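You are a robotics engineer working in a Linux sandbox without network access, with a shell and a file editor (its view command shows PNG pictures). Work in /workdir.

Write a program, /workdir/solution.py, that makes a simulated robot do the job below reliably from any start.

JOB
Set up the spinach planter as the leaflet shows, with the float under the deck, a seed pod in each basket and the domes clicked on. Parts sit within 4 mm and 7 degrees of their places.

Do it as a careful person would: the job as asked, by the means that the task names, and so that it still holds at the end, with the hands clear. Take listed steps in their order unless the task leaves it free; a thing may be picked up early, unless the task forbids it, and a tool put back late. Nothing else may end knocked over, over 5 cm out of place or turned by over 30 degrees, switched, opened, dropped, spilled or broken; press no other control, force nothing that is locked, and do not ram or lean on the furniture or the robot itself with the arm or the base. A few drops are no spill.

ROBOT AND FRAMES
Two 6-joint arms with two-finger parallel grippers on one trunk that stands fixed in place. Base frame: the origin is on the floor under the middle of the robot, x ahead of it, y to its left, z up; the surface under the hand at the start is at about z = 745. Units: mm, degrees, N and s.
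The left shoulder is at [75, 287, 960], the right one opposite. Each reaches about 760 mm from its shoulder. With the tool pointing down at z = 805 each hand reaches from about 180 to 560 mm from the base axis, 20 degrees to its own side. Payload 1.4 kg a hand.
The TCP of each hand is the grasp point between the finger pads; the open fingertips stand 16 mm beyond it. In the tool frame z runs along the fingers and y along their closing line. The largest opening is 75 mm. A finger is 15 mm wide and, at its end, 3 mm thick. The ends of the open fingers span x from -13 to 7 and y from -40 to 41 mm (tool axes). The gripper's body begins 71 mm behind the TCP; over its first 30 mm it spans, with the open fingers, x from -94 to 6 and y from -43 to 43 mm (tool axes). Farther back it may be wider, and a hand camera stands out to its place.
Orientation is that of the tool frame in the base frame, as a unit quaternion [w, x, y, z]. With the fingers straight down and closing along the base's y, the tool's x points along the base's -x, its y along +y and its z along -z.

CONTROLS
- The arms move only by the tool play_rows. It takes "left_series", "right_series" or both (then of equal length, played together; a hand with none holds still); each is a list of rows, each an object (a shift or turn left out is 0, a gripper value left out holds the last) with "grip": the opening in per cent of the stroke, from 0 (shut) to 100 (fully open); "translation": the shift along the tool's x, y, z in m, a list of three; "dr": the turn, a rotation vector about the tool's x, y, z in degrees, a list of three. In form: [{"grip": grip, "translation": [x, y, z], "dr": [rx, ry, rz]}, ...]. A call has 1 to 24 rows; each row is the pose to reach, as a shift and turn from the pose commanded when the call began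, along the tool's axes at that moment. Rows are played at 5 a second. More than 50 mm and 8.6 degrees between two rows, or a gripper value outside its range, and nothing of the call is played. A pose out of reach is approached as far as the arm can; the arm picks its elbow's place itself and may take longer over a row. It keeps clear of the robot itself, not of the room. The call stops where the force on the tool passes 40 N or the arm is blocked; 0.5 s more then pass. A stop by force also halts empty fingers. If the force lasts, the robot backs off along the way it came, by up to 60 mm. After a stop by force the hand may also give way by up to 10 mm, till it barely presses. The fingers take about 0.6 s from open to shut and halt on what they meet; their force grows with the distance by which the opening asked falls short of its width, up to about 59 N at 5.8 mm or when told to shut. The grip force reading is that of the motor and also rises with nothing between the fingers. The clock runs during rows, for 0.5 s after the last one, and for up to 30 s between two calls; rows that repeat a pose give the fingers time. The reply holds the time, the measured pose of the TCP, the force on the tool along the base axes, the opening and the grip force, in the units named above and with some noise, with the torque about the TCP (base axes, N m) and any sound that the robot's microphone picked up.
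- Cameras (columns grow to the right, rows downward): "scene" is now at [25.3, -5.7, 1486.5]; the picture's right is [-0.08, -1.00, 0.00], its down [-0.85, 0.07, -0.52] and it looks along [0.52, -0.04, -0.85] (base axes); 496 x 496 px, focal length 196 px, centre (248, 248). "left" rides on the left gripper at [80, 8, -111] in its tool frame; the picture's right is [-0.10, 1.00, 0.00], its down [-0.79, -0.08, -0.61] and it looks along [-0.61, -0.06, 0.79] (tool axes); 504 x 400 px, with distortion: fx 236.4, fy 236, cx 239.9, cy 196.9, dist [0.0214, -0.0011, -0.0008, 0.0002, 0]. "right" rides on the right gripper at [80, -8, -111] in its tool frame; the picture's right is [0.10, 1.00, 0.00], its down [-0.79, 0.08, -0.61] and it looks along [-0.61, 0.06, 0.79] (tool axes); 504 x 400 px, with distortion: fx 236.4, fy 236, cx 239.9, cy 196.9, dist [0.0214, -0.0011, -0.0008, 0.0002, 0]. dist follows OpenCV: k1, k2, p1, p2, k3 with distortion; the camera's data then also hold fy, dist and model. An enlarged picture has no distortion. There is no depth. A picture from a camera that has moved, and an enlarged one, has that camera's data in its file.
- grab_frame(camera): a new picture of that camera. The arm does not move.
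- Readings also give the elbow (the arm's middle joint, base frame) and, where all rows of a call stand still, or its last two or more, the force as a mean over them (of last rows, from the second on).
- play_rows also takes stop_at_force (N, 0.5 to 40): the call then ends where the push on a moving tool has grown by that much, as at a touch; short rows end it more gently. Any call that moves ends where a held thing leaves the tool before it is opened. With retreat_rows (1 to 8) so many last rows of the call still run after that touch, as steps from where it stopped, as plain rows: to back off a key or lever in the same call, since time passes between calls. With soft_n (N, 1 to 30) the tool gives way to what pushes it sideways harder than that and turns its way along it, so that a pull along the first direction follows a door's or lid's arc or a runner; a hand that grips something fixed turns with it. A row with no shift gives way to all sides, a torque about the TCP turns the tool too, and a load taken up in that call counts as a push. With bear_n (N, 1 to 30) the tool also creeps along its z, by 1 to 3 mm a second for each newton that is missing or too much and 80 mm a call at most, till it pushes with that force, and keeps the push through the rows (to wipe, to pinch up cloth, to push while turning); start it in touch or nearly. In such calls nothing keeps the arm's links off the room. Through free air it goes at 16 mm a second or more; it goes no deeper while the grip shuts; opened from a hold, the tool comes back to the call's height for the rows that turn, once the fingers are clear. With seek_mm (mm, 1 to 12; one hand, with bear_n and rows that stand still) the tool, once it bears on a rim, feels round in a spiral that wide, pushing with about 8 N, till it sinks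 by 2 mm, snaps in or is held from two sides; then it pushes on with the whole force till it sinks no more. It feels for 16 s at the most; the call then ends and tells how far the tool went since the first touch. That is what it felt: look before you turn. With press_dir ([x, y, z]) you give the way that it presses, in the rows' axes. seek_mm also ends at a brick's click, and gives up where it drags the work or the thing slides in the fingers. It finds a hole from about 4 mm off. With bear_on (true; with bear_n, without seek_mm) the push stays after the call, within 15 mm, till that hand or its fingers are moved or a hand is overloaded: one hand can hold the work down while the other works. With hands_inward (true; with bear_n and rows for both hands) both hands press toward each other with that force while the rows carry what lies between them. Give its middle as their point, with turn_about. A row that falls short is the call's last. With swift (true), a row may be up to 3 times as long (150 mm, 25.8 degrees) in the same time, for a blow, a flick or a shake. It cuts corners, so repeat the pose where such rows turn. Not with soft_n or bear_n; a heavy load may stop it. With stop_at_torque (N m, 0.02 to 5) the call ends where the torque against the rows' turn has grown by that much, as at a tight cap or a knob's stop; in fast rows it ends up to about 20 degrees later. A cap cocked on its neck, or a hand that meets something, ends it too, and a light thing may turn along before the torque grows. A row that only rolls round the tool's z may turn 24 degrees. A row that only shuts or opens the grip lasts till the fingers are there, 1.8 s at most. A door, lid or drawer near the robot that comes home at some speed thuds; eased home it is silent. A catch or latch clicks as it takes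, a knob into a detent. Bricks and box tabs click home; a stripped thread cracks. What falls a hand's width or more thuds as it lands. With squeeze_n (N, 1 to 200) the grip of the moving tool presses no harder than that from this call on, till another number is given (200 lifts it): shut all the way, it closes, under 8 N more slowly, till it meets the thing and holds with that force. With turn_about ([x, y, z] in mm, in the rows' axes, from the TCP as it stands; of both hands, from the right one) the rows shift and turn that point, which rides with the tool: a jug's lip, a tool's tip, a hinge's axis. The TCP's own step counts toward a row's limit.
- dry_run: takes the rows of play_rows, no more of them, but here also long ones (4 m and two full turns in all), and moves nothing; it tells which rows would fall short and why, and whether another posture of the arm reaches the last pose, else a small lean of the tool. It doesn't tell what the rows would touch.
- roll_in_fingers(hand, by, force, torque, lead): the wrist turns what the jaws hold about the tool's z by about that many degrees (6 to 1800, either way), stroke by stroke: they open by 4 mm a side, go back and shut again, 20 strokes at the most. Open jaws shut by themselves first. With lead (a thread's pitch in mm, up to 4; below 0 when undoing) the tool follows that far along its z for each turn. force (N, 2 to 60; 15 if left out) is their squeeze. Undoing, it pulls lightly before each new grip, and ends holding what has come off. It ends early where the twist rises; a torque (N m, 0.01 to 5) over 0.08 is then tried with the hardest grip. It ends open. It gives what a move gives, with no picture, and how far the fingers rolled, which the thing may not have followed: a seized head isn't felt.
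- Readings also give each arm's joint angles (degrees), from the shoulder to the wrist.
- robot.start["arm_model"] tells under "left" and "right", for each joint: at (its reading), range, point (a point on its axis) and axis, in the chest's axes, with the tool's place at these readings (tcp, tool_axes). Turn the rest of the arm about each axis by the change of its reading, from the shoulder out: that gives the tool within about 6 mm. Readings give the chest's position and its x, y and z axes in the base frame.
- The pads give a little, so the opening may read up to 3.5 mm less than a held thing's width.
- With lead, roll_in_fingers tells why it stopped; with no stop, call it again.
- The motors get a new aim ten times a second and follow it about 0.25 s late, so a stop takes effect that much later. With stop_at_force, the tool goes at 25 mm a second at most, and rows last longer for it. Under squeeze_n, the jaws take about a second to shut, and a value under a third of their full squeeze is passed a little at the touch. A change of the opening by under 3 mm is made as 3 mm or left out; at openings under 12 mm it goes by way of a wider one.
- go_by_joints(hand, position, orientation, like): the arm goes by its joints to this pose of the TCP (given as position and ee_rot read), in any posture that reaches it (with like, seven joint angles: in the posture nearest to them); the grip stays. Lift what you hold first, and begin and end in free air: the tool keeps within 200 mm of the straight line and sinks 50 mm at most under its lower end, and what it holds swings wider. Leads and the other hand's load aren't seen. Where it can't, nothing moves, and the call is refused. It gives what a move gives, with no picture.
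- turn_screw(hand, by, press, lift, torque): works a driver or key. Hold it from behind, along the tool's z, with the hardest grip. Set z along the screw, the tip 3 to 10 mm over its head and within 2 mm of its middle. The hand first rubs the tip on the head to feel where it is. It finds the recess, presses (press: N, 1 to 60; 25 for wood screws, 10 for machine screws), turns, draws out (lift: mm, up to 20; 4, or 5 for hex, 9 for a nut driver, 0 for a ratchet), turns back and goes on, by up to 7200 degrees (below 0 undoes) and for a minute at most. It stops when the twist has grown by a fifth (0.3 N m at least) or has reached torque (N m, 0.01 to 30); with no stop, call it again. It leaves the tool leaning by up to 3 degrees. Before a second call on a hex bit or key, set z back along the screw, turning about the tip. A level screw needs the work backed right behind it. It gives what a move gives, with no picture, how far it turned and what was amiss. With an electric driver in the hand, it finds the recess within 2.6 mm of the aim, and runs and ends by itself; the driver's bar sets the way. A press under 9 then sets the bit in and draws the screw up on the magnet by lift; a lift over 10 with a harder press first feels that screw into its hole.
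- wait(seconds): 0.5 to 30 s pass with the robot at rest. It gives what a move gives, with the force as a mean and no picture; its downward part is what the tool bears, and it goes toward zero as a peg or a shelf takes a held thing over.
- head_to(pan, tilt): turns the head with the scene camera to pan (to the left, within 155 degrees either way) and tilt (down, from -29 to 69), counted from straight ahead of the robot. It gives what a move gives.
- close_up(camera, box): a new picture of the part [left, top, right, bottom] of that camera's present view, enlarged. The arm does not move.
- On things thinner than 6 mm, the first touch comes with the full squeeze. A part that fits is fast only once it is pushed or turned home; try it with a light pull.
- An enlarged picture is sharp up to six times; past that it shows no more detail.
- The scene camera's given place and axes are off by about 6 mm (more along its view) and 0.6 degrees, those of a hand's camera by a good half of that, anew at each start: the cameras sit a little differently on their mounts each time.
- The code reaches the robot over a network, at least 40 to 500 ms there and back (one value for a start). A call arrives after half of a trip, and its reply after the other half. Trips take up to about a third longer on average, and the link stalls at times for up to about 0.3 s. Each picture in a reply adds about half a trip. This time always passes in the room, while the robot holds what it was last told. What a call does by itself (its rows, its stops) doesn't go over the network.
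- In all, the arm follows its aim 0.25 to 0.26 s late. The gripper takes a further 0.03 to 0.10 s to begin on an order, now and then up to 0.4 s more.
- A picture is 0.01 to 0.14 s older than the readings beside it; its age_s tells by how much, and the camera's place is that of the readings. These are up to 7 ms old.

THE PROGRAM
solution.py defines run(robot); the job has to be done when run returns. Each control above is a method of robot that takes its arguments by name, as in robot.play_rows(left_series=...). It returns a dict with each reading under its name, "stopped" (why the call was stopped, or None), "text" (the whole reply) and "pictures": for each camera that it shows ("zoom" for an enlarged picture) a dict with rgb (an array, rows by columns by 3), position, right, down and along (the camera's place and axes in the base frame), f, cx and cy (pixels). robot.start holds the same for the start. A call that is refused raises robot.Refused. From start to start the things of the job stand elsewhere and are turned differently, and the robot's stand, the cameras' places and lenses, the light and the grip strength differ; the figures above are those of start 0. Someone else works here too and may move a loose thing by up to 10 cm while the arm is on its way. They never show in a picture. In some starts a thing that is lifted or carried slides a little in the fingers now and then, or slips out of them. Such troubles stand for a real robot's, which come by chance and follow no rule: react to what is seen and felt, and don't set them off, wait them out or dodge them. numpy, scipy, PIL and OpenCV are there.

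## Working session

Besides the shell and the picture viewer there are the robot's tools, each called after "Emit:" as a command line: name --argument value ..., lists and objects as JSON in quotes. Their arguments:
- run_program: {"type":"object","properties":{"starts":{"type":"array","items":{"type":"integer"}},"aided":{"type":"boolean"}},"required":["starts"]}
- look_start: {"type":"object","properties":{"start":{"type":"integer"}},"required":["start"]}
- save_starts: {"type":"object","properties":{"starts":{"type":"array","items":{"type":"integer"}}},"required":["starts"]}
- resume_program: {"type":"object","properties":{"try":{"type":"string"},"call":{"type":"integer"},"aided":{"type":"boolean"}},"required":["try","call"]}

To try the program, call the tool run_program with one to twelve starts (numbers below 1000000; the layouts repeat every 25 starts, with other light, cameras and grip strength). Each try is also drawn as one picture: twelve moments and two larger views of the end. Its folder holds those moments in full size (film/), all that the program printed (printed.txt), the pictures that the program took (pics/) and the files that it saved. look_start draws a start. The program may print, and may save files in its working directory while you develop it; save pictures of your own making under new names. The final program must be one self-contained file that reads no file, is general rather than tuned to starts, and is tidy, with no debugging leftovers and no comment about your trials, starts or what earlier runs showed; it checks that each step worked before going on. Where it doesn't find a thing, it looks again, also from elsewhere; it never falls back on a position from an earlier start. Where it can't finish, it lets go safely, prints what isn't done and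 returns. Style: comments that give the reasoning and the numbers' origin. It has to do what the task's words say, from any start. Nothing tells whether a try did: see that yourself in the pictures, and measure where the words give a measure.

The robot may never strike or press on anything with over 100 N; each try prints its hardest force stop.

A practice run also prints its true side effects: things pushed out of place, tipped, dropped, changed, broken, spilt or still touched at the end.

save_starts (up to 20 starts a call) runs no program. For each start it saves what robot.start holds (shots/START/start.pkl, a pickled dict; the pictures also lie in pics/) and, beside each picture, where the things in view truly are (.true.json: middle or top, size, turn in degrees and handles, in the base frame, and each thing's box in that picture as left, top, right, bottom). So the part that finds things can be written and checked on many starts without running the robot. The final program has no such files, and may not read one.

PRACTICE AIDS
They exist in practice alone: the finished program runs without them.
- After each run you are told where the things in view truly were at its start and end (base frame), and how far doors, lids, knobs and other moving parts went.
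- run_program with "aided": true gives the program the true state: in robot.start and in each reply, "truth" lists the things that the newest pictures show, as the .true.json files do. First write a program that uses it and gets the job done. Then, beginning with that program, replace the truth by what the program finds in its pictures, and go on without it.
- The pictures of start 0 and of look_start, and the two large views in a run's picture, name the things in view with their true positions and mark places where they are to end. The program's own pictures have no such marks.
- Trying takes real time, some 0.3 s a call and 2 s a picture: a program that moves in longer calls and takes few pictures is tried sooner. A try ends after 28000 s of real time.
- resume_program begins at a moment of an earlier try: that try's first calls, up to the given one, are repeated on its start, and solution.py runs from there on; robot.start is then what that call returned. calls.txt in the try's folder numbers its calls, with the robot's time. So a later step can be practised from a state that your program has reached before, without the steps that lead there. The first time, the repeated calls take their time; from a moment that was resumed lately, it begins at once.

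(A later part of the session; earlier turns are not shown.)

```bash
cd /workdir && cat src/60_plan.py src/30_shapes.py
```

```text
# ---------------------------------------------------------------------------
# Choosing grasps and routes
# ---------------------------------------------------------------------------
STANDOFF = 70.0  # from this far back the hand camera sees a part past the fingers
HOVER = 18.0     # how far above its first gate a part comes in
PARK = {hand: vec(85 * SIDE[hand], -12, 100, 80, 0, 0) for hand in HANDS}  # out of the scene camera's sight
RANDOM = np.random.default_rng(0)
TRUNK = [box((-150, 90), (-90, 90), (0, 1600))] + [cone([(60, 0), (60, 990)]).at(pose(BASE[h] * (1, 1, 0))) for h in HANDS]

# A place in the planter: its pose in the tank's frame, the poses above it at which the part is
# lined up on its way in, by how much it may be off sideways there, and from how high it may be let go.
# A tight one also has the height of the rim on which the part can catch.
Seat = namedtuple("Seat", "shape pose gates play drops rim", defaults=[None])
Stance = namedtuple("Stance", "cost tool opening")
NOWHERE = Stance(np.inf, None, None)


def strain(q):
    """A cost for postures near the end of a joint's range or with a nearly straight elbow."""
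    free = slack(q)
    return np.where(free < 2, np.inf, np.maximum(10 - free, 0) / 5 + np.maximum(40 - np.nan_to_num(q[..., 2]), 0) / 20)


@lru_cache
def grasps_of(shape):
    """The grasps at which only the pads touch the part, on the way in as well."""
    room = Room(shape.solids)
    return [g for g in shape.grasps if all(room.gaps(balls_at(backed(g.pose, back), hand_balls(g.width + more))).min() > 0.5
                                           for back, more in ((0, 3), (15, 10), (35, 10)))] + shape.grasps_within


class Stances:
    """Where an arm can have its tool to hold a part at pose T: by grasp, and by the part's symmetries.

    Reach is worked out for all at once and gives a lower bound of the cost; room only when asked.
    `ways` lists (height above T, play of each open finger, cost), the best first.
    """

    def __init__(self, arm, shape, T, grasps, room, rise, ways):
        self.arm, self.grasps, self.room, self.ways, self.known = arm, grasps, room, ways, {}
        poses = np.array([pose(R=turn(Z * spin)) for spin in shape.spins])
        self.tools = tools = T @ poses @ np.array([g.pose for g in grasps])[:, None]
        q = arm.roughly(np.array([tools, backed(tools, STANDOFF), shifted(tools, rise * Z)]))
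        lean, tilt = np.arccos(np.clip(-tools[..., 2, 2], -1, 1)), abs(tools[..., 2, 1])
        way = np.nan_to_num(abs(q[1] - arm.q).max(-1))
        self.bounds = strain(q).max(0) + 1.5 * lean + 3 * tilt + way / 150

    def best(self, i):
        if i not in self.known:
            best = NOWHERE
            for k in np.argsort(self.bounds[i]):
                if self.bounds[i, k] >= best.cost:
                    break
                for height, play, cost in self.ways:
                    tool, opening = shifted(self.tools[i, k], height * Z), min(round(self.grasps[i].width + 2 * play), 75)
                    cost += self.bounds[i, k]
                    if cost < best.cost:
                        best = min(best, Stance(cost + self.crowding(tool, opening, self.grasps[i].width), tool, opening),
                                   key=lambda stance: stance.cost)
            self.known[i] = best
        return self.known[i]

    def crowding(self, tool, opening, width):
        """A cost for what comes near the hand, open or shut, and near its way there."""
        balls = [self.arm.balls(self.arm.roughly(tool), opening, False), balls_at(tool, hand_balls(round(width)))]
        gaps = self.room.gaps(np.vstack(balls))
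        if gaps.min() < 1.5:
            return np.inf
        way = self.room.gaps(np.vstack([balls_at(backed(tool, back), hand_balls(opening)) for back in (15, 35, STANDOFF)]))
        gaps = np.minimum(gaps, way - 1)
        return np.inf if gaps.min() < 1.5 else float((np.maximum(9 - gaps, 0) ** 2).sum() / 20)


def rise_of(thing, room):
    """How far a part has to be lifted to come clear of all that is round it."""
    balls = balls_at(thing.pose, thing.shape.balls)
    return next((up for up in (20, 35, 50, 65) if room.gaps(balls + (0, 0, up, 0)).min() > 8), 80)


def picking(arm, thing, grasps, room):
    ways = (0, 10, 0), (0, 7, 0.7), (0, 4.5, 2)
    return Stances(arm, thing.shape, thing.pose, grasps, room, rise_of(thing, room), ways)


def placing(arm, seat, tank, grasps, room):
    ways = [(drop, play, drop / 5 + cost) for drop in seat.drops for play, cost in ((8, 0), (4, 1))]
    return Stances(arm, seat.shape, tank @ seat.pose, grasps, room, seat.gates[0][2, 3] - seat.pose[2, 3] + HOVER, ways)


def best_grasp(pick, place, limit=np.inf):
    """The cheapest grasp that suits both ends, as (cost, index), if there is one under the limit."""
    own = np.array([g.cost for g in pick.grasps])
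    bounds, best = own + pick.bounds.min(1) + place.bounds.min(1), (limit, None)
    for i in np.argsort(bounds):
        if bounds[i] >= best[0]:
            break
        cost = own[i] + place.best(i).cost
        if cost + pick.bounds[i].min() < best[0] and cost + pick.best(i).cost < best[0]:
            best = (cost + pick.best(i).cost, i)
    return best


def apart(a, b):
    """The distance between two sets of balls."""
    return float((cdist(a[:, :3], b[:, :3]) - a[:, 3:] - b[:, 3]).min())


def second_grasps(first, place):
    """How the other hand can take a part from grasp `first` and seat it: (cost, grasp), the best first."""
    giver = np.vstack([balls_at(backed(first.pose, back), hand_balls(round(first.width + more)))
                       for back, more in ((0, 0), (0, 14), (25, 14))])
    own, found = np.array([g.cost for g in place.grasps]), []
    for i in np.argsort(own + place.bounds.min(1))[:40]:
        grasp = place.grasps[i]
        for spin in range(0, 360, 15) if np.isfinite(place.best(i).cost) else ():
            T = pose(R=turn(Z * spin)) @ grasp.pose
            free = min(apart(giver, balls_at(backed(T, back), hand_balls(grasp.width + more)))
                       for back, more in ((0, 0), (0, 18), (25, 18)))
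            if free > 3:
                found.append((own[i] + place.best(i).cost + max(12 - free, 0) / 2, grasp._replace(pose=T)))
    return sorted(found, key=lambda f: f[0])


def meeting(giver, taker, grasps, room, spot):
    """The tool poses near a spot at which one hand can take what the other holds, by one of these grasps."""
    axes = np.array([turn(Z * yaw) @ turn(Y * -lean) @ tool_axes(roll) for yaw, lean, roll in
                     product(range(-120, 121, 15), range(30, 121, 15), range(-180, 180, 20))])
    offsets = np.array(list(product((-60, 0), (-60, 0, 60), (0, 50))))
    gives = np.tile(np.eye(4), (len(offsets), len(axes), 1, 1))
    gives[..., :3, :3], gives[..., :3, 3] = axes, spot + offsets[:, None]
    costs = strain(giver.roughly(np.array([gives, backed(gives, 50)]))).max(0) + np.linalg.norm(offsets, axis=1)[:, None] / 60
    gives, costs, best = gives[np.isfinite(costs)], costs[np.isfinite(costs)], (np.inf,)
    costs = costs + abs(giver.roughly(gives)[:, 3:]).max(1) / 60
    for own, grasp in grasps[:12]:
        takes = gives @ giver.held.pose @ grasp.pose
        q = taker.roughly(np.array([takes, backed(takes, STANDOFF)]))
        total = own + costs + strain(q).max(0) + np.nan_to_num(abs(q[0, :, 3:]).max(1)) / 60
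        for k in np.argsort(total)[:60]:
            if total[k] >= best[0]:
                break
            a = np.vstack([giver.balls(giver.roughly(backed(gives[k], back)), 75) for back in (0, 50)])
            b = taker.balls(q[0, k], 75)
            if room.gaps(np.vstack([a, b])).min() > 25 and apart(giver.link_balls(giver.roughly(gives[k])), b) > 20 \
                    and apart(taker.link_balls(q[0, k]), a) > 20:
                best = total[k], gives[k], grasp
    if len(best) == 1:
        raise Trouble(f"no place for the hands to pass the {giver.held.shape.name}")
    return best[1:]


def route(arm, goal, opening, room, margin):
    """Corners in joint space from where the arm is to `goal`, `margin` mm clear of the room if it can.

    The ways are straight, have either end raised and drawn in, or make a random detour; the shortest is
    tried first. Less clearance counts as extra length, and so does the height at which a part is carried.
    """
    def gap_at(q):
        return room.gaps(arm.balls(q, opening)).min()

    def raised(q):
        T = forward(arm.hand, q)
        inward = unit((BASE[arm.hand] - T[:3, 3]) * (1, 1, 0))
        moves = ((30, 0), (60, 0), (100, 0), (70, 15), (120, 40), (180, 90), (20, 90), (80, 170), (220, 170))
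        found = inverse(arm.hand, np.array([shifted(T, up * Z + back * inward) for up, back in moves]))
        return [q] + [np.clip(f, LOWEST + 3, HIGHEST - 3) for f in found if not np.isnan(f).any()]

    def clear(corners, margin):
        path = arm.paced(corners, 15)
        need = np.minimum(ends[0] + 2 * np.arange(len(path)), ends[1] + 2 * np.arange(len(path))[::-1]) - 2
        order = np.argsort(np.arange(len(path)) % 5, kind="stable")  # coarse first, to fail early
        return all(gap_at(path[i]) >= min(need[i], margin) for i in order)

    def near(q):
        return np.clip(q + RANDOM.normal((0, -10, 5, 0, 0, 0), (10, 12, 15, 20, 20, 20)), LOWEST + 5, HIGHEST - 5)

    start = arm.angles
    ends = gap_at(start), gap_at(goal)
    # Where an end is in a tight spot, the freest postures near it are tried as well.
    firsts, lasts = (raised(q) + sorted((near(q) for _ in range(40 * (free < 5))), key=gap_at)[-4:]
                     for q, free in zip((start, goal), ends))
    ways = [[start, a, b, goal] for a in firsts for b in lasts]
    ways += [[start, a, near((a + b) / 2), b, goal] for _, a, b, _ in RANDOM.choice(ways, 150)]
    lengths = [abs(np.diff(way, axis=0)).sum(0) @ vec(3, 3, 2, 1, 1, 0.3) + 100 * len(way)
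               + (arm.held and 1.5 * max(forward(arm.hand, q)[2, 3] for q in way[1:-1]) or 0) for way in ways]
    choices = [(length + extra, share, way) for length, way in zip(lengths, ways)
               for share, extra in ((1, 0), (0.6, 150), (0.25, 2000))]
    for _, share, way in sorted(choices, key=lambda choice: choice[0]):
        if clear(way, share * margin):
            return way
    raise Trouble(f"no clear route for the {arm.hand} arm")


# ---------------------------------------------------------------------------
# The parts. Sizes were measured in enlarged pictures. Each part's frame has its origin in the
# middle of its underside and z up as it ends; the long parts run along y, the float's end at -y.
# ---------------------------------------------------------------------------
BENCH_Z, BOARD_Z = 745.0, 757.0  # the bench, and the 12 mm board on which the kit is laid out
BOARD_HALF = vec(160, 380)
TANK_HEIGHT, SOCKET_Y, FLOAT_Y = 70.0, 164.5, -115.0
HOLES_Y = (107.5, 51.3, -5.0, -61.3)
DECK_THICKNESS = 16.0
# Where the parts' undersides end, above the tank's.
FLOOR_Z, LEDGE_Z, BASKET_Z, POD_Z, DOME_Z, POST_Z, BAR_Z = 4.0, 62.0, 38.0, 42.0, 87.0, 20.0, 196.0
PAD = vec(-2, 0, 8)  # the middle of the fingertips' faces in the tool frame, 9 mm from their ends
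TIP = vec(4, 0, 17)  # their corner that touches when they lean

# A way to hold a part: the tool's pose in the part's frame, the width between the fingers, and
# how much worse it is than the best way.
Grasp = namedtuple("Grasp", "pose width cost")


def grasp_at(point, R, width, cost, pad=PAD):
    return Grasp(pose(point - R @ pad, R), width, cost)


def facing(rows, eye):
    """Which edge samples have their outward side turned to the eye."""
    return ((eye - rows[:, :3]) * rows[:, 6:9]).sum(1) > 0


def cone(profile, y=0.0):
    return Solid(np.vstack([circle((0, y, z), r, ANY, n=12)[:, :3] for r, z in profile]))


def grid_of_balls(xs, ys, zs, radius):
    return np.array([(x, y, z, radius) for x in xs for y in ys for z in zs], float)


def long_grasps(middle, raised, width, thickness):
    """Grasps across a long part, `raised` above its middle. Far off, the hand has to roll about the
    part's length to reach it; the part then stays level, held by two opposite edges."""
    grasps = []
    for yaw, lean, y, roll in product((-90, 90), range(-35, 41, 5), (0, -25, 25), (0, 7, 13, 19, 25)):
        R = turn(Y * -roll)
        grasps.append(grasp_at(middle + R @ vec(0, y, raised), R @ tool_axes(yaw, lean),
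                               width * R[0, 0] + thickness * R[2, 0], abs(lean) / 30 + abs(y) / 20 + roll / 4))
    return grasps


class Shape:
    grain = 0.6  # mm: finer detail, such as a bevel, is not in the outlines
    grasps_within = []


class Tank(Shape):
    name, middle = "tank", vec(0, 0, 35)
    solids = [box((-42, 42), (-152, 152), (0, 69.5))] + [cone([(12, 0), (12, 69.5)], y) for y in (-SOCKET_Y, SOCKET_Y)]
    walls = solids[1:] + [box(xs, ys, (0, 69.5)) for s in (-1, 1) for xs, ys in
                          (((s * 30, s * 42), (-152, 152)), ((-42, 42), (s * 142, s * 152)))]

    def outline(self, eye):
        rows = [rectangle(42, 152, TANK_HEIGHT, WHITE), rectangle(30, 142.4, TANK_HEIGHT, WHITE, -1)]
        for s in (-1, 1):
            rim = circle((0, s * SOCKET_Y, TANK_HEIGHT), 12.5, WHITE, n=20)
            rows += [rim[abs(rim[:, 1]) > 156], circle((0, s * SOCKET_Y, TANK_HEIGHT), 8.5, WHITE, -1, n=16)]
            if s * eye[0] > 52:
                rows.append(line((s * 42, -148, 0), (s * 42, 148, 0), -Z, WHITE, 10))
        return np.vstack(rows)


class Deck(Shape):
    name, mass, squeeze, middle, spins = "deck", 0.10, 200, vec(0, 0, 8), (0,)
    height, ends = DECK_THICKNESS, np.array(list(product((-28, 28), (-141, 141), (0,))), float)
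    solids = [box((-28.5, 28.5), (-141, 141), (0, 15.5))]
    balls = grid_of_balls((-20.5, 0, 20.5), np.linspace(-133, 133, 22), (8,), 8)
    # The fingertips go 8 mm into two holes and pinch the web between them, so that they are clear of
    # the tank's rim. Failing that, they take the upper half of its sides.
    grasps_within = [grasp_at(vec(0, (a + b) / 2, 16), tool_axes(0, lean), 21.5, abs(lean - 20) / 5, vec(-3, 0, 9))
                     for a, b in zip(HOLES_Y[1:], HOLES_Y[2:]) for lean in (10, 15, 20, 25, 30)]
    grasps = [grasp._replace(cost=grasp.cost + 15) for grasp in long_grasps(middle, 8, 57, 16)]

    def outline(self, eye):
        top = rectangle(28.7, 141, DECK_THICKNESS, GREEN)
        rows = [top[~facing(top, eye)]]
        for s in (-1, 1):
            if s * eye[0] > 28.5:
                rows.append(line((s * 28.7, -139, 0), (s * 28.7, 139, 0), -Z, GREEN, 8))
            if s * eye[1] > 141:
                rows.append(line((-26, s * 141, 0), (26, s * 141, 0), -Z, GREEN, 4))
        # A hole's far wall is green too, but darker: so brightness counts as well there.
        rows += [circle((0, y, DECK_THICKNESS), 17.5, GREEN / 2 + 0.6, -1) for y in HOLES_Y]
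        return np.vstack(rows + [circle((0, FLOAT_Y, DECK_THICKNESS), 6.5, GREEN / 2 + 0.6, -1, n=12)])


class Bar(Shape):
    name, mass, squeeze, middle, spins = "light bar", 0.15, 200, vec(0, 0, 31), (0,)
    height, ends = 38.0, np.array([SOCKET_Y * Y, -SOCKET_Y * Y])
    solids = [box((-24, 24), (-180, 180), (24, 38))] + [cone([(12, 0), (12, 24)], y) for y in (-SOCKET_Y, SOCKET_Y)]
    balls = np.vstack([grid_of_balls((-17, 0, 17), np.linspace(-173, 173, 30), (31,), 7),
                       grid_of_balls((0,), (-SOCKET_Y, SOCKET_Y), (12,), 12)])
    grasps = long_grasps(middle, -3, 48, 14)

    def outline(self, eye):
        """The green stripe, and the silhouette of the body: a box with its edges rounded by 5 mm."""
        rows = [rectangle(3, 140.5, 38, GREEN, trim=1)] if eye[2] > 60 else []
        half, eye = vec(19, 175, 2), eye - self.middle
        for along, (i, j) in enumerate(((1, 2), (2, 0), (0, 1))):
            for a, b in ((-1, -1), (-1, 1), (1, -1), (1, 1)):
                if (a * eye[i] > half[i] + 5) != (b * eye[j] > half[j] + 5):
                    at = (a * np.eye(3)[i] + b * np.eye(3)[j]) * half
                    end = half * np.eye(3)[along]
                    out = unit(np.cross(end, at - eye))
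                    out *= np.sign(out @ (at / half))
                    at = at + 5 * out + self.middle
                    rows.append(line(at - end, at + end, out, WHITE, 8 if along == 1 else 4))
        return np.vstack(rows)


class Holder(Shape):
    """The wooden block in which the posts come."""
    name, middle, holes = "holder", vec(0, 0, 20), (pose((0, -37, 0)), pose((0, 37, 0)))
    solids = [box((-20, 20), (-65, 65), (0, 39.5))]

    def outline(self, eye):
        top = rectangle(20, 65, 40, ANY)
        foot = top[facing(top, eye)]
        foot[:, 2], foot[:, 6:9] = 0, -Z
        return np.vstack([top, foot])


class Lathe(Shape):
    """A round part: a profile of (radius, height) from the bottom up, and the tone of each stretch.

    hulls are profiles of convex pieces that enclose it. holds lists where on its axis the fingers
    may take it, as (height, width, cost). rings are circles on an end face, seen from that end only.
    """
    mass, spins, ends = 0.0, range(0, 360, 15), np.zeros((1, 3))

    def __init__(self, name, profile, tones, hulls, holds, centre, squeeze, rings=()):
        self.name, self.rings, self.squeeze, self.middle = name, rings, squeeze, centre * Z
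        self.r, self.z = np.array(profile, float).T
        self.tones = np.broadcast_to(tones, (len(profile) - 1, 3))
        self.height, self.radius = self.z[-1], self.r.max()
        self.solids = [cone(hull) for hull in hulls]
        levels = np.union1d(self.z, np.arange(0, self.height, 5))
        self.skin = np.vstack([circle((0, 0, z), np.interp(z, self.z, self.r), ANY, n=24)[:, :3] for z in levels])
        self.balls = np.vstack([self.ring_of_balls(z) for z in np.linspace(4, self.height - 4, int(self.height / 7))])
        self.grasps = [grasp_at(height * Z, tool_axes(0, lean), width, cost + (pad - 8) / 3, PAD + (pad - 8) * Z)
                       for height, width, cost in holds for lean in range(-180, 180, 10) for pad in (8, 11)]
        self.circles = [np.vstack([circle((0, 0, z), r, self.tones[min(i, len(self.tones) - 1)],
                                          n=max(12, int(2.4 * r))) for i, (r, z) in enumerate(profile)])]

    def ring_of_balls(self, z):
        r = np.interp(z, self.z, self.r)
        centres = circle((0, 0, z), r - 6, ANY, n=8)[:, :3] if r > 9 else [z * Z]
        return np.column_stack([centres, np.full(len(centres), 6 if r > 9 else r)])

    def outline(self, eye):
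        """The silhouette: of the profile's circles and of the lines where the sight grazes its cones."""
        rows, far, towards = list(self.circles), max(np.hypot(eye[0], eye[1]), 1e-6), np.arctan2(eye[1], eye[0])
        for r0, z0, r1, z1, tone in zip(self.r, self.z, self.r[1:], self.z[1:], self.tones):
            slope = (r1 - r0) / max(z1 - z0, 1e-6)
            c = (r0 + slope * (eye[2] - z0)) / far
            if z1 - z0 > 3 and abs(c) < 1:
                for a in (towards - np.arccos(c), towards + np.arccos(c)):
                    out = vec(np.cos(a), np.sin(a), 0)
                    rows.append(line(r0 * out + z0 * Z, r1 * out + z1 * Z, out, tone, max(2.5, (z1 - z0) / 24)))
        rows = np.vstack(rows)
        across = np.cross(rows[:, :3] - eye, rows[:, 3:6])
        across *= 0.25 / np.maximum(np.linalg.norm(across, axis=1, keepdims=True), 1e-9)
        ahead, behind = self.covers(eye, rows[:, :3] + across), self.covers(eye, rows[:, :3] - across)
        rows[:, 6:9] = np.where(ahead[:, None], -across, across) * 4
        rows, rings = rows[ahead != behind], []
        for z, radius, tone, side, up in self.rings:
            if (eye[2] - z) * up > 0.4 * far:
                rings.append(circle((0, 0, z), radius, tone, side, n=max(8, int(1.6 * radius)), weight=0.7))
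                rows = rows[(abs(np.hypot(rows[:, 0], rows[:, 1]) - radius) > 2) | (abs(rows[:, 2] - z) > 14)]
        return np.vstack([rows] + rings)

    def covers(self, eye, points):
        """Which of the sight lines through these points pass through the part."""
        d = points - eye
        d[:, 2] = np.where(abs(d[:, 2]) < 1e-3, 1e-3, d[:, 2])
        rate = d[:, :2] / d[:, 2:]
        foot = eye[:2] - rate * eye[2]
        slope = np.diff(self.r) / np.maximum(np.diff(self.z), 1e-6)
        r0 = self.r[:-1] - slope * self.z[:-1]
        # Along a sight line, (distance from the axis)^2 - radius^2 is a parabola in the height.
        a = (rate ** 2).sum(1, keepdims=True) - slope ** 2
        b = (rate * foot).sum(1, keepdims=True) - slope * r0
        c = (foot ** 2).sum(1, keepdims=True) - r0 ** 2
        lowest = np.clip(-b / np.where(abs(a) < 1e-12, 1e-12, a), self.z[:-1], self.z[1:])
        return np.any([(a * z + 2 * b) * z + c < 0 for z in (lowest, self.z[:-1], self.z[1:])], axis=(0, 2))


class Group(Shape):
    """Shapes that are fixed to each other, each with its pose in the group's frame, and solids that hide them."""

    def __init__(self, members, hiding=()):
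        self.members = members
        self.pieces = [placed(shape, T) for shape, T in members] + [list(hiding)]

    def outline(self, eye):
        out = []
        for i, (shape, T) in enumerate(self.members):
            rows = shape.outline(apply(inv(T), eye)).copy()
            rows[:, :3] = apply(T, rows[:, :3])
            rows[:, 3:6], rows[:, 6:9] = rows[:, 3:6] @ T[:3, :3].T, rows[:, 6:9] @ T[:3, :3].T
            for solid in sum(self.pieces[:i] + self.pieces[i + 1:], []):
                rows = rows[~solid.hides(eye, rows[:, :3])]
            out.append(rows)
        return np.vstack(out)


def placed(shape, T):
    return [solid.at(T) for solid in shape.solids]


class Thing:
    def __init__(self, shape, T):
        self.shape, self.pose, self.solids, self.middle = shape, T, placed(shape, T), apply(T, shape.middle)

    @property
    def points(self):
        return np.vstack([solid.points for solid in self.solids])


TANK, DECK, BAR, HOLDER = Tank(), Deck(), Bar(), Holder()
BASKET = Lathe("basket", [(11.7, 0), (17.2, 39.9), (22, 40), (22, 49.3), (18.2, 49.4), (18.2, 55)], DARK,
               hulls=[[(11.7, 0), (17.2, 40)], [(22, 40), (22, 49.3), (18.2, 55)]],
               holds=[(47, 44, 0)], centre=36, squeeze=30, rings=[(55, 15.5, vec(0.6, 0.6, 0.6), -1, 1)])
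POD = Lathe("pod", [(8.2, 0), (9, 3), (12.9, 40.5), (12.9, 62)], DARK,
            hulls=[[(9, 0), (13, 39), (13, 62)]], holds=[(54, 26, 0), (44, 26, 2), (28, 24, 4)], centre=35, squeeze=20,
            rings=[(61.3, 2, vec(0.5, 0.5, 0), 1, 1)])
DOME = Lathe("dome", [(20.3, 0), (21.2, 17), (21, 23.5), (18.3, 29.5), (7, 33.5)], PALE,
             hulls=[[(22, 0), (22, 23), (18.3, 29.5), (7, 34)]], holds=[(17, 44, 0), (13, 44, 1), (9, 44, 2)],
             centre=16, squeeze=30, rings=[(0, 19.6, RIM, -1, -1), (0, 22.7, RIM, 1, -1)])
DOME.grain = 1.4  # its clear wall shows as two outlines, 1.7 mm apart, which have to merge
FLOAT = Lathe("float", [(12, 0), (15, 3), (15, 22), (12, 25), (4.5, 25.1), (4.5, 90.5), (3, 94)],
              [WHITE] * 4 + [RED] * 2, hulls=[[(15, 0), (15, 25)], [(4.5, 25), (4.5, 94)]],
              holds=[(76, 9, 0), (13, 30, 2)], centre=22, squeeze=30)
POST = Lathe("post", [(7, 0), (7, 200)], ANY, hulls=[[(7, 0), (7, 200)]],
             holds=[(115, 14, 0), (145, 14, 1), (180, 14, 2)], centre=100, squeeze=200)

# ---------------------------------------------------------------------------
# The hand, in the tool frame, as measured in side views. A finger is a triangle that tapers
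# from 102 x 25 mm at the body to 11 x 3 mm at its end.
# ---------------------------------------------------------------------------
FINGER_Z = (-62, -50, -40, -22, -10, 17)
FINGER_BACK, FINGER_THICKNESS = (-96, -80, -61, -41, -30, -5), (25, 21, 18, 12, 8, 3)


def finger_balls():
    balls, z = [], 15.0
    while z > -66:
        back, half = np.interp(z, FINGER_Z, FINGER_BACK), np.interp(z, FINGER_Z, FINGER_THICKNESS) / 2
        r = max(half, 2.0)
        balls += [(x, r, z, r) for x in np.linspace(back + r, 6 - r, int((6 - back) / max(1.8 * r, 5)) + 1)]
        z -= max(1.5 * r, 4.5)
    return np.array(balls)


FINGER = finger_balls()
PALM = np.vstack([grid_of_balls((-82, -57, -31, -7), (-33, -11, 11, 33), (-80,), 16),  # the fingers' rails
                  grid_of_balls((-44,), (0,), (-115, -140, -165), 33), [(-88, 0, -102, 17)],  # the motors
                  grid_of_balls(range(0, 75, 12), (0,), (-122,), 12), [(88, 0, -120, 21)]])  # camera and stalk
HAND_BACK = [box((-104, -8), (-36, 36), (-200, -100)), box((-8, 108), (-24, 24), (-142, -100))]


@lru_cache
def hand_balls(opening):
    finger = FINGER + (0, opening / 2, 0, 0)
    return np.vstack([finger, finger * (1, -1, 1, 1), PALM])


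def hand_solids(opening):
    """The fingers and the palm, a little too large, for what they hide."""
    fingers = [Solid([(x, s * (opening / 2 + y), z + 1) for z, back, thick in zip(FINGER_Z, FINGER_BACK, FINGER_THICKNESS)
                      for x in (back - 1, 7.5) for y in (-1.2, thick + 1.5)]) for s in (-1, 1)]
    return fingers + [box((-96, 9), (-65, 65), (-100, -60))]


def balls_at(T, balls):
    return np.column_stack([apply(T, balls[:, :3]), balls[:, 3]])
```

```bash
cd /workdir && sed -n 238,340p src/70_job.py; cat src/40_arm.py
```

```text
                    self.travel(arm, q, 75)
                    new = [thing for thing, quality in scene.search(arm.look())
                           if quality > 0.6 and all(norm(thing.middle - middle) > 22 for middle in known)]
                    for thing in new:
                        scene.merge(thing)
                    if any(thing.shape is shape for thing in new):
                        return

    def pick(self, seat):
        shape = seat.shape
        arm, thing, grasp, stance = self.plan(seat, self.candidates(shape))
        self.letdowns.append(thing.middle)
        # The hand camera is best at placing the part from close to the posture in which it is taken.
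        for _ in range(3):
            self.travel(arm, arm.solve(backed(stance.tool, STANDOFF)), stance.opening)
            arm, thing, grasp, stance = self.plan(seat, [self.find_again(arm, thing)])
            step = gap(arm.tool, backed(stance.tool, STANDOFF))
            if norm(step[:3]) < 20 and norm(step[3:]) < 18:
                break
        else:
            self.travel(arm, arm.solve(backed(stance.tool, STANDOFF)), stance.opening)
        arm.glide(backed(stance.tool, STANDOFF - 10), backed(stance.tool, 32), grip=stance.opening)
        self.still_there(arm, thing)
        self.take(arm, shape, grasp, stance.tool)
        self.origin = thing.pose
        self.scene.loose.remove(thing)
        arm.glide(shifted(stance.tool, rise_of(thing, self.scene.room()) * Z), speed=8)
        self.letdowns.pop()
        return arm

    def take(self, arm, shape, grasp, tool):
        """Go in and shut the fingers on a part for which `tool` is the right pose."""
        arm.glide(tool, speed=8)
        note("reach", gap(tool @ pose(PAD), arm.tool @ pose(PAD)))  # dev
        if norm(apply(arm.tool, PAD) - apply(tool, PAD)) > 8:
            raise Trouble(f"the fingers met something on their way to the {shape.name}")
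        arm.settle(tool, PAD, vec(2.5, 2.5, 2, 3, 3, 1.5 if shape in (DECK, BAR) else 3), 3)
        arm.grip(0, squeeze_n=shape.squeeze)
        note("grip", gap(tool @ pose(PAD), arm.tool @ pose(PAD)), "width", arm.opening, round(grasp.width))  # dev
        if not -6 < arm.opening - grasp.width < 4:
            raise Trouble(f"the fingers closed to {arm.opening:.0f} mm on the {shape.name}")
        # The pads centre the part between them and square it; along their faces it stays as it stood.
        off = gap(pose(PAD), inv(arm.tool) @ tool @ pose(PAD)) * (1, 0, 1, 0, 1, 0)
        arm.held, arm.held_width = Thing(shape, nudged(pose(PAD), off) @ pose(-PAD) @ inv(grasp.pose)), arm.opening
        arm.held_doubt = np.linalg.inv(spread_about(pose(PAD), arm.held.pose, (1, 0.5, 1), (1, 1.5, 1)))

    def hand_over(self, giver, seat):
        """Pass the held part to the other hand, over the board behind the tank."""
        scene, taker, shape = self.scene, self.arms[OTHER[giver.hand]], seat.shape
        place = placing(taker, seat, scene.tank, grasps_of(shape), scene.room())
        first = Grasp(inv(giver.held.pose), giver.opening, 0)
        tool, grasp = meeting(giver, taker, second_grasps(first, place), scene.room(), apply(scene.tank, (110, 0, 180)))
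        self.travel(giver, giver.solve(tool))
        self.glance_at_held(giver)
        tool = giver.tool @ giver.held.pose @ grasp.pose
        note("meet", tool[:3, 3], giver.q, taker.solve(tool), "hold", apply(grasp.pose, PAD), round(angle(grasp.pose[:3, 2], -Z)))  # dev
        self.travel(taker, taker.solve(backed(tool, STANDOFF)), grasp.width + 18, park_other=False)
        # So far from where they were calibrated, the arms disagree by some millimetres: the taker looks itself.
        T = giver.tool @ giver.held.pose
        view = taker.look(apply(T, shape.skin), 35)
        view.blockers = giver.solids()
        fit = Fit(view, shape, T, spread(3, 2), reaches=(8, 6, 4, 2.5, 2))
        keep("passed", view, shape, fit.pose, taker)  # dev
        note("passed", round(fit.support, 2), round(fit.weakest, 2), fit.count, gap(T, fit.pose), off_truth(shape, fit.pose))  # dev
        if fit.support > 0.5 and fit.count > 20:
            tool = fit.with_doubt(np.linalg.inv(fit.prior), depth_doubt(view, T[:3, 3], 0.03))[0] @ grasp.pose
        taker.glide(backed(tool, 30))
        self.take(taker, shape, grasp, tool)
        taker.held_doubt = 4 * taker.held_doubt
        giver.held = None
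        giver.grip(first.width + 14)
        giver.glide(backed(giver.tool, 50))
        self.park(giver)
        return taker

    # -- placing ------------------------------------------------------------
    def orient(self, arm, seat):
        """Choose which way the held part is to face in its seat, as round ones may face any way.

        Returns the height and the opening at which to let go, or None if the hand cannot get there.
        """
        scene, held = self.scene, arm.held
        stance = placing(arm, seat, scene.tank, [Grasp(inv(held.pose), arm.opening + 1, 0)], scene.room()).best(0)
        if stance.tool is None:
            return None
        T = inv(scene.tank @ seat.pose) @ stance.tool @ held.pose
        arm.held = Thing(held.shape, held.pose @ pose(R=T[:3, :3].T))
        return T[2, 3], stance.opening

    def tool_for(self, arm, T):
        """The tool's pose that puts the held part at T in the tank's frame."""
        return self.scene.tank @ T @ inv(arm.held.pose)

    def lookout(self, arm, seat):
        """A posture beside the seat at which the held part shows against wood; rather behind the tank,
        where a part that slips out stays on the bench."""
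        options, room, assembly = [], self.scene.room(), self.scene.assembly()
        for aside, up in product((60, 80, 105, -60, -80, 0), (HOVER, HOVER + 20)):
            tool = self.tool_for(arm, shifted(seat.gates[0], (aside, 0, up)))
            q = arm.roughly(tool)
            if slack(q) > 2 and room.gaps(arm.balls(q, arm.opening)).min() > 10:
                eye, points = apply(tool, arm.mount[:3, 3]), apply(tool @ arm.held.pose, arm.held.shape.balls[:, :3])
                behind = np.any([solid.hides(eye, 3 * points - 2 * eye) for solid in assembly], 0).mean()


# ---------------------------------------------------------------------------
# One arm: where its hand truly is, and how to bring it somewhere
# ---------------------------------------------------------------------------
FRICTION = vec(0.30, 0.65, 0.50, 0.38, 0.45, 0.42)  # degrees by which each joint stops short of its aim
BACKLASH = 0.15  # degrees by which the arm trails the base motor; gravity takes up the other joints' play
LEAD = FRICTION + vec(BACKLASH, 0, 0, 0, 0, 0)
STIFFNESS = np.radians(vec(80, 80, 80, 10, 10, 10))  # N m per degree between aim and angle, from force readings
# Rough link masses (frame, centre, kg); they only give the shape of the sag, whose size is fitted.
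MASSES = ((1, (0, 0, 132), 1.47), (2, (-50, 0, 125), 1.0), (3, (0, 0, 40), 0.47), (4, (0, 0, 20), 0.4),
          (5, (5, 0, 70), 0.7))
# The errors that are fitted at each start, as (usual value, spread): six joint offsets, the base's
# shift and tilt, the camera's shift and tilt on its mount, and the give of joints 2 to 5 per N m.
ERRORS = np.array([(0, 0.8), (0.6, 0.6), (0, 0.6), (0, 3), (0, 2), (0, 3),
                   (0, 15), (0, 12), (3, 5), (0, 0.3), (-0.7, 0.3), (0, 0.6),
                   (0, 4), (0, 4), (0, 4), (0, 0.35), (0, 0.35), (0, 0.35),
                   (0.03, 0.015), (0.005, 0.015), (0.3, 0.15), (0.5, 0.3)])
UNMODELLED = np.diag(vec(0.4, 0.4, 0.4, 0.05, 0.05, 0.05) ** 2)  # what that model leaves, mm and degrees
# The links as rows of balls: (frame, from, to, radius).
LINKS = ((1, (0, 0, 150), (0, 0, 264), 50), (2, (-60, 0, 30), (-60, 0, 245), 42), (3, (0, 0, 37), (0, 0, 74), 40))


class Trouble(Exception):
    """A step did not work; the message says what was seen or felt."""


def jacobian(hand, q):
    """Tool shift (mm) and turn (rad) per radian of each joint, and gravity's torque on each (N m)."""
    frames = links(hand, q)
    axes = np.array([f[:3, k] for f, k in zip(frames, (2, 1, 1, 1, 0, 2))])
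    origins = np.array([f[:3, 3] for f in frames[:6]])
    torque = np.zeros(6)
    for k, centre, mass in MASSES:
        arm = apply(frames[k], centre) - origins[:k + 1]
        torque[:k + 1] += 9.81e-3 * mass * (axes[:k + 1, 1] * arm[:, 0] - axes[:k + 1, 0] * arm[:, 1])
    return np.vstack([np.cross(axes, frames[6][:3, 3] - origins).T, axes.T]), torque


def take(robot, camera, whole, points, margin):
    """A camera's whole picture, or an enlarged one of the part that shows these points."""
    if points is None:
        return View(robot.grab_frame(camera=camera)["pictures"][camera])
    pixels = np.clip(whole.project(points), 0, whole.size)
    low, high = pixels.min(0) - margin, pixels.max(0) + margin
    size = whole.size * np.clip(((high - low) / whole.size).max(), 1 / 6, 0.98)  # sharp up to six times
    low = np.clip((low + high - size) / 2, 0, whole.size - size)
    reply = robot.close_up(camera=camera, box=[int(v) for v in np.r_[low, low + size]])
    return View(reply["pictures"]["zoom"])


class Arm:
    def __init__(self, robot, hand):
        self.robot, self.hand = robot, hand
        self.whole = View(robot.start["pictures"][hand])
        self.mount = inv(tool_of(robot.start, hand)) @ self.whole.given
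        self.forget()
        self.held, self.held_doubt = None, None             # a Thing and its covariance, in the tool frame
        self.held_width = 0.0                               # the opening at which it was gripped
        self.clicks = 0                                     # how many were heard while this arm moved
        self.q = inverse(hand, tool_of(robot.start, hand))  # the motors' angles, as read
        self.aim, self.aim_known = self.q.copy(), True      # and as last commanded
        self.load = np.zeros(6)                             # the share of the aim that bears a force
        self.base_angle = self.q[0]                         # the arm's side of the base joint's play
        self.read(robot.start)

    # -- the true pose ------------------------------------------------------
    def forget(self):
        self.errors, self.covariance, self.sightings = ERRORS[:, 0].copy(), np.diag(ERRORS[:, 1] ** 2), []
        self.local = np.eye(4)  # a further correction, which holds near one posture only

    def footing(self, errors):
        base = pose(BASE[self.hand])
        return self.local @ nudged(base, errors[6:12]) @ inv(base)

    @staticmethod
    def sag(errors, torque):
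        return np.r_[0, errors[18:22], 0] * torque + vec(0, 0, 0, 0.09, 0.09, 0) * np.tanh(torque / 0.05)

    def model(self, q, errors=None, torque=None):
        e = self.errors if errors is None else errors
        torque = jacobian(self.hand, q)[1] if torque is None else torque
        return self.footing(e) @ forward(self.hand, q + e[:6] + self.sag(e, torque))

    def camera(self, q, errors=None, torque=None):
        e = self.errors if errors is None else errors
        return self.model(q, e, torque) @ nudged(self.mount, e[12:18])

    @property
    def angles(self):
        return np.r_[self.base_angle, self.q[1:]]

    @property
    def tool(self):
        return self.model(self.angles)

    def roughly(self, T):
        """The joint angles for one tool pose or many, but for the sag of about half a degree."""
        return inverse(self.hand, inv(self.footing(self.errors)) @ T) - self.errors[:6]

    def solve(self, T):
        """The joint angles that truly bring the tool to T."""
        q = self.roughly(T)
        if slack(q) < 0:
            raise Trouble(f"the {self.hand} hand cannot reach {T[:3, 3].round()}")
        return q - self.sag(self.errors, jacobian(self.hand, q)[1])

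    def read(self, reply):
        self.reply, self.opening = reply, reply[self.hand + "_gripper_width"]
        self.clicks += any(word in str(reply.get("heard")) for word in ("snap", "click"))
        self.moved_to(tool_of(reply, self.hand))

    def moved_to(self, T):
        q = inverse(self.hand, T)
        self.q = self.q if np.isnan(q).any() else q
        self.base_angle = float(np.clip(self.base_angle, self.q[0] - BACKLASH, self.q[0] + BACKLASH))

    def frames(self, q):
        return self.footing(self.errors) @ np.array(links(self.hand, q + self.errors[:6]))

    def link_balls(self, q):
        frames = self.frames(q)
        return np.vstack([balls_at(frames[k], np.linspace((*a, r), (*b, r), 5)) for k, a, b, r in LINKS])

    def balls(self, q, opening, loaded=True):
        """The room that the arm, its hand and what it holds take up at these joint angles."""
        tool = self.frames(q)[6]
        held = [balls_at(tool @ self.held.pose, self.held.shape.balls)] if loaded and self.held else []
        return np.vstack([self.link_balls(q), balls_at(tool, hand_balls(round(opening)))] + held)

    def solids(self):
        """The arm and its hand as solids."""
        frames, hand = self.frames(self.angles), hand_solids(self.opening) + HAND_BACK
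        solids = [box((a[0] - r, a[0] + r), (-r, r), (a[2] - r, b[2] + r)).at(frames[k]) for k, a, b, r in LINKS]
        return solids + [solid.at(self.tool) for solid in hand]

    def burden(self):
        return placed(self.held.shape, self.tool @ self.held.pose) if self.held else []

    # -- the hand camera and the calibration --------------------------------
    def look(self, points=None, margin=25):
        """A picture from the hand camera; enlarged round the given base-frame points, if any."""
        self.whole.pose = self.camera(self.angles)
        view = take(self.robot, self.hand, self.whole, points, margin)
        self.moved_to(view.given @ inv(self.mount))
        view.pose, view.angles = self.camera(self.angles), self.angles
        view.fingers = [s.at(self.tool) for s in hand_solids(self.opening)]
        return view

    def learn(self, view, fit, truth):
        """Refit the arm's errors, given that a thing that stands at `truth` appeared at fit.pose."""
        weight = fit.seen @ np.linalg.inv(np.eye(6) + UNMODELLED @ fit.seen)
        self.sightings.append((view.angles, view.pose, fit.pose, truth, weight))
        for _ in range(2):
            H = np.diag(ERRORS[:, 1] ** -2.0)
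            g = H @ (ERRORS[:, 0] - self.errors)
            for q, assumed, seen, true, weight in self.sightings:
                J, expected = self.sensitivity(q, assumed, true)
                miss = gap(expected, seen)
                weight = weight / (1 + miss @ weight @ miss / 400 * (len(self.sightings) > 4))
                H, g = H + J.T @ weight @ J, g + J.T @ weight @ miss
            self.covariance = np.linalg.inv(H)
            self.errors = self.errors + self.covariance @ g

    def sensitivity(self, q, assumed, true):
        """How a thing's apparent pose changes with each error, and that apparent pose."""
        torque = jacobian(self.hand, q)[1]
        appears = [assumed @ inv(self.camera(q, self.errors + d, torque)) @ true
                   for d in np.vstack([np.zeros(len(ERRORS)), 0.01 * np.eye(len(ERRORS))])]
        return np.column_stack([gap(appears[0], T) for T in appears[1:]]) / 0.01, appears[0]

    def doubt(self, q, T):
        """The covariance of the apparent pose of a thing at T, seen from joint angles q."""
        J = self.sensitivity(q, self.camera(q), T)[0]
        return J @ self.covariance @ J.T + UNMODELLED

    # -- moving -------------------------------------------------------------
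    def play(self, aims, grip=None):
        """Play joint aims as rows, five a second; a step that is too long for one row gets several."""
        rows = [self.aim]
        for q in aims:
            step = gap(forward(self.hand, rows[-1]), forward(self.hand, q))
            rows += list(np.linspace(rows[-1], q, 2 + int(max(norm(step[:3]) / 47, norm(step[3:]) / 8)))[1:])
        for first in range(1, len(rows), 24):
            start, series, motor = inv(forward(self.hand, self.aim)), [], self.q[0]
            for self.aim in rows[first:first + 24]:
                D = start @ forward(self.hand, self.aim)
                series.append({"translation": (D[:3, 3] / 1000).tolist(), "dr": rotvec(D).tolist()})
                if grip is not None:
                    series[-1]["grip"] = float(np.clip(grip / 0.75, 0, 100))
                motor = np.clip(motor, self.aim[0] - FRICTION[0], self.aim[0] + FRICTION[0])
                self.base_angle = np.clip(self.base_angle, motor - BACKLASH, motor + BACKLASH)
            self.send(series)

    def send(self, series, **options):
        try:
            self.read(self.robot.play_rows(**{self.hand + "_series": series}, **options))
            stopped = self.reply["stopped"]
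        except self.robot.Refused as refusal:
            stopped = str(refusal)
        if self.held and self.opening < self.held_width / 2 or "left the tool" in str(stopped):
            self.held, stopped = None, "the part slipped out of the fingers"
        if stopped:
            self.aim, self.aim_known, self.load = self.q.copy(), False, np.zeros(6)
            raise Trouble(f"{self.hand} arm: {stopped}")

    def take_aim(self):
        """Rows count from the commanded pose, which a stop leaves unknown; an absolute move sets it anew."""
        T = forward(self.hand, self.q)
        x, y, z, w = Rotation.from_matrix(T[:3, :3]).as_quat().tolist()
        self.aim, self.aim_known, self.load = self.q.copy(), True, np.zeros(6)
        try:
            self.read(self.robot.go_by_joints(hand=self.hand, position=T[:3, 3].tolist(), orientation=[w, x, y, z],
                                              like=self.reply[self.hand + "_joint angles"]))
        except self.robot.Refused:
            self.aim_known = False

    def leverage(self, q, point):
        """The shift (mm) and turn (degrees) of a point in the tool frame, per degree of each joint."""
        J = jacobian(self.hand, q)[0]
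        return np.vstack([np.radians(J[:3] + np.cross(J[3:].T, forward(self.hand, q)[:3, :3] @ point).T), J[3:]])

    def bearing(self, q, push):
        """What the soft joints' aim needs on top, to carry the load or to push down with the fingertips."""
        point, weight = (self.held.middle, 9.81 * self.held.shape.mass) if self.held else (TIP, 0)
        return np.degrees(self.leverage(q, point)[2]) / 1000 * (weight - push) / STIFFNESS

    def follow(self, path, grip=None, push=0.0, rest=1, extra=0.0):
        """Bring the joints along a path, each aimed ahead of its motion by what friction costs it."""
        aims, at, way = [], self.angles, np.clip((self.aim - self.load - self.angles) / LEAD, -1, 1)
        for q, force in zip(path, np.broadcast_to(push, len(path))):
            moving = abs(q - at) > 0.1
            way, at = np.where(moving, np.sign(q - at), way), np.where(moving, q, at)
            self.load = self.bearing(q, force)
            aims.append(at + way * (LEAD + extra * moving) + self.load)
        self.play(aims + aims[-1:] * rest, grip)

    def paced(self, corners, speed):
        """Rows along straight lines in joint space, easing in and out; speed in mm a row."""
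        corners = np.array(corners)
        fine = np.vstack([np.linspace(a, b, 2 + int(abs(b - a).max() / 8)) for a, b in zip(corners, corners[1:])])
        tools = np.array([forward(self.hand, q)[:3, 3] for q in fine])
        # A row may turn by 8.6 degrees and shift by 50 mm, so a degree counts as 6 mm.
        steps = np.maximum(np.linalg.norm(np.diff(tools, axis=0), axis=1), 6 * abs(np.diff(fine, axis=0)).max(1))
        length = np.r_[0, np.cumsum(steps)]
        n = int(length[-1] / speed) + 2
        rate = np.minimum(1.0, np.minimum(np.arange(n) + 1, n - np.arange(n)) / 2)
        at = np.cumsum(rate) / rate.sum() * length[-1]
        return list(np.column_stack([np.interp(at, length, fine[:, j]) for j in range(6)]))

    def straight(self, A, B, speed):
        """The joint path that takes the tool straight from A to B, slowing down at the end."""
        step = gap(A, B)
        n = int(max(norm(step[:3]), 3 * norm(step[3:])) / speed) + 1
        return [self.solve(nudged(A, step * s)) for s in np.r_[np.arange(1, n), n - 0.4, n] / n]

    def glide(self, *poses, speed=12.0, **options):
        poses = (self.tool,) + poses
        self.follow(sum((self.straight(A, B, speed) for A, B in zip(poses, poses[1:])), []), **options)

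    def settle(self, T, point, tolerance, tries=6):
        """Nudge joints till a point of the tool frame is where T has it, within six tolerances.

        A joint sticks till it jumps by a quarter of a degree, and lands to 0.17 degrees. So as few
        as will do are moved, and one that has stuck is aimed farther ahead the next time.
        """
        extra = np.zeros(6)
        for _ in range(tries):
            miss = gap(self.tool @ pose(point), T @ pose(point)) / tolerance
            if norm(miss) < 1:
                return
            J, options, before = self.leverage(self.q, point) / tolerance[:, None], [], self.angles
            for joints in (list(c) for n in range(1, 7) for c in combinations(range(6), n)):
                step = np.zeros(6)
                step[joints] = np.linalg.solve(J[:, joints].T @ J[:, joints] + 0.05 * np.eye(len(joints)), J[:, joints].T @ miss)
                step = np.sign(step) * np.maximum(abs(step), 0.25)
                options.append((norm(miss - J @ step) ** 2 + (0.17 * norm(J[:, joints])) ** 2, step))
            step = min(options, key=lambda option: option[0])[1]
            self.follow([before + step], rest=0, extra=extra)
            extra = np.where((step != 0) & (abs(self.angles - before) < 0.08), extra + 0.15, 0.0)
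            note("settle", miss * tolerance, step, self.angles - before)  # dev

    def grip(self, *openings, **options):
        """Move the fingers. The aims first go back to where the joints are, or these would creep meanwhile."""
        self.load = self.bearing(self.q, 0)
        self.play([self.q + self.load])
        for _ in range(3):
            self.send([{"grip": float(np.clip(opening / 0.75, 0, 100))} for opening in openings], **options)
            openings, force = openings[-1:], self.reply[self.hand + "_gripper_force"]
            note("fingers", openings, self.opening, force)  # dev
            if abs(self.opening - openings[0]) < 2 or force > 0.5 * min(options.get("squeeze_n", 40), 40):
                return
```

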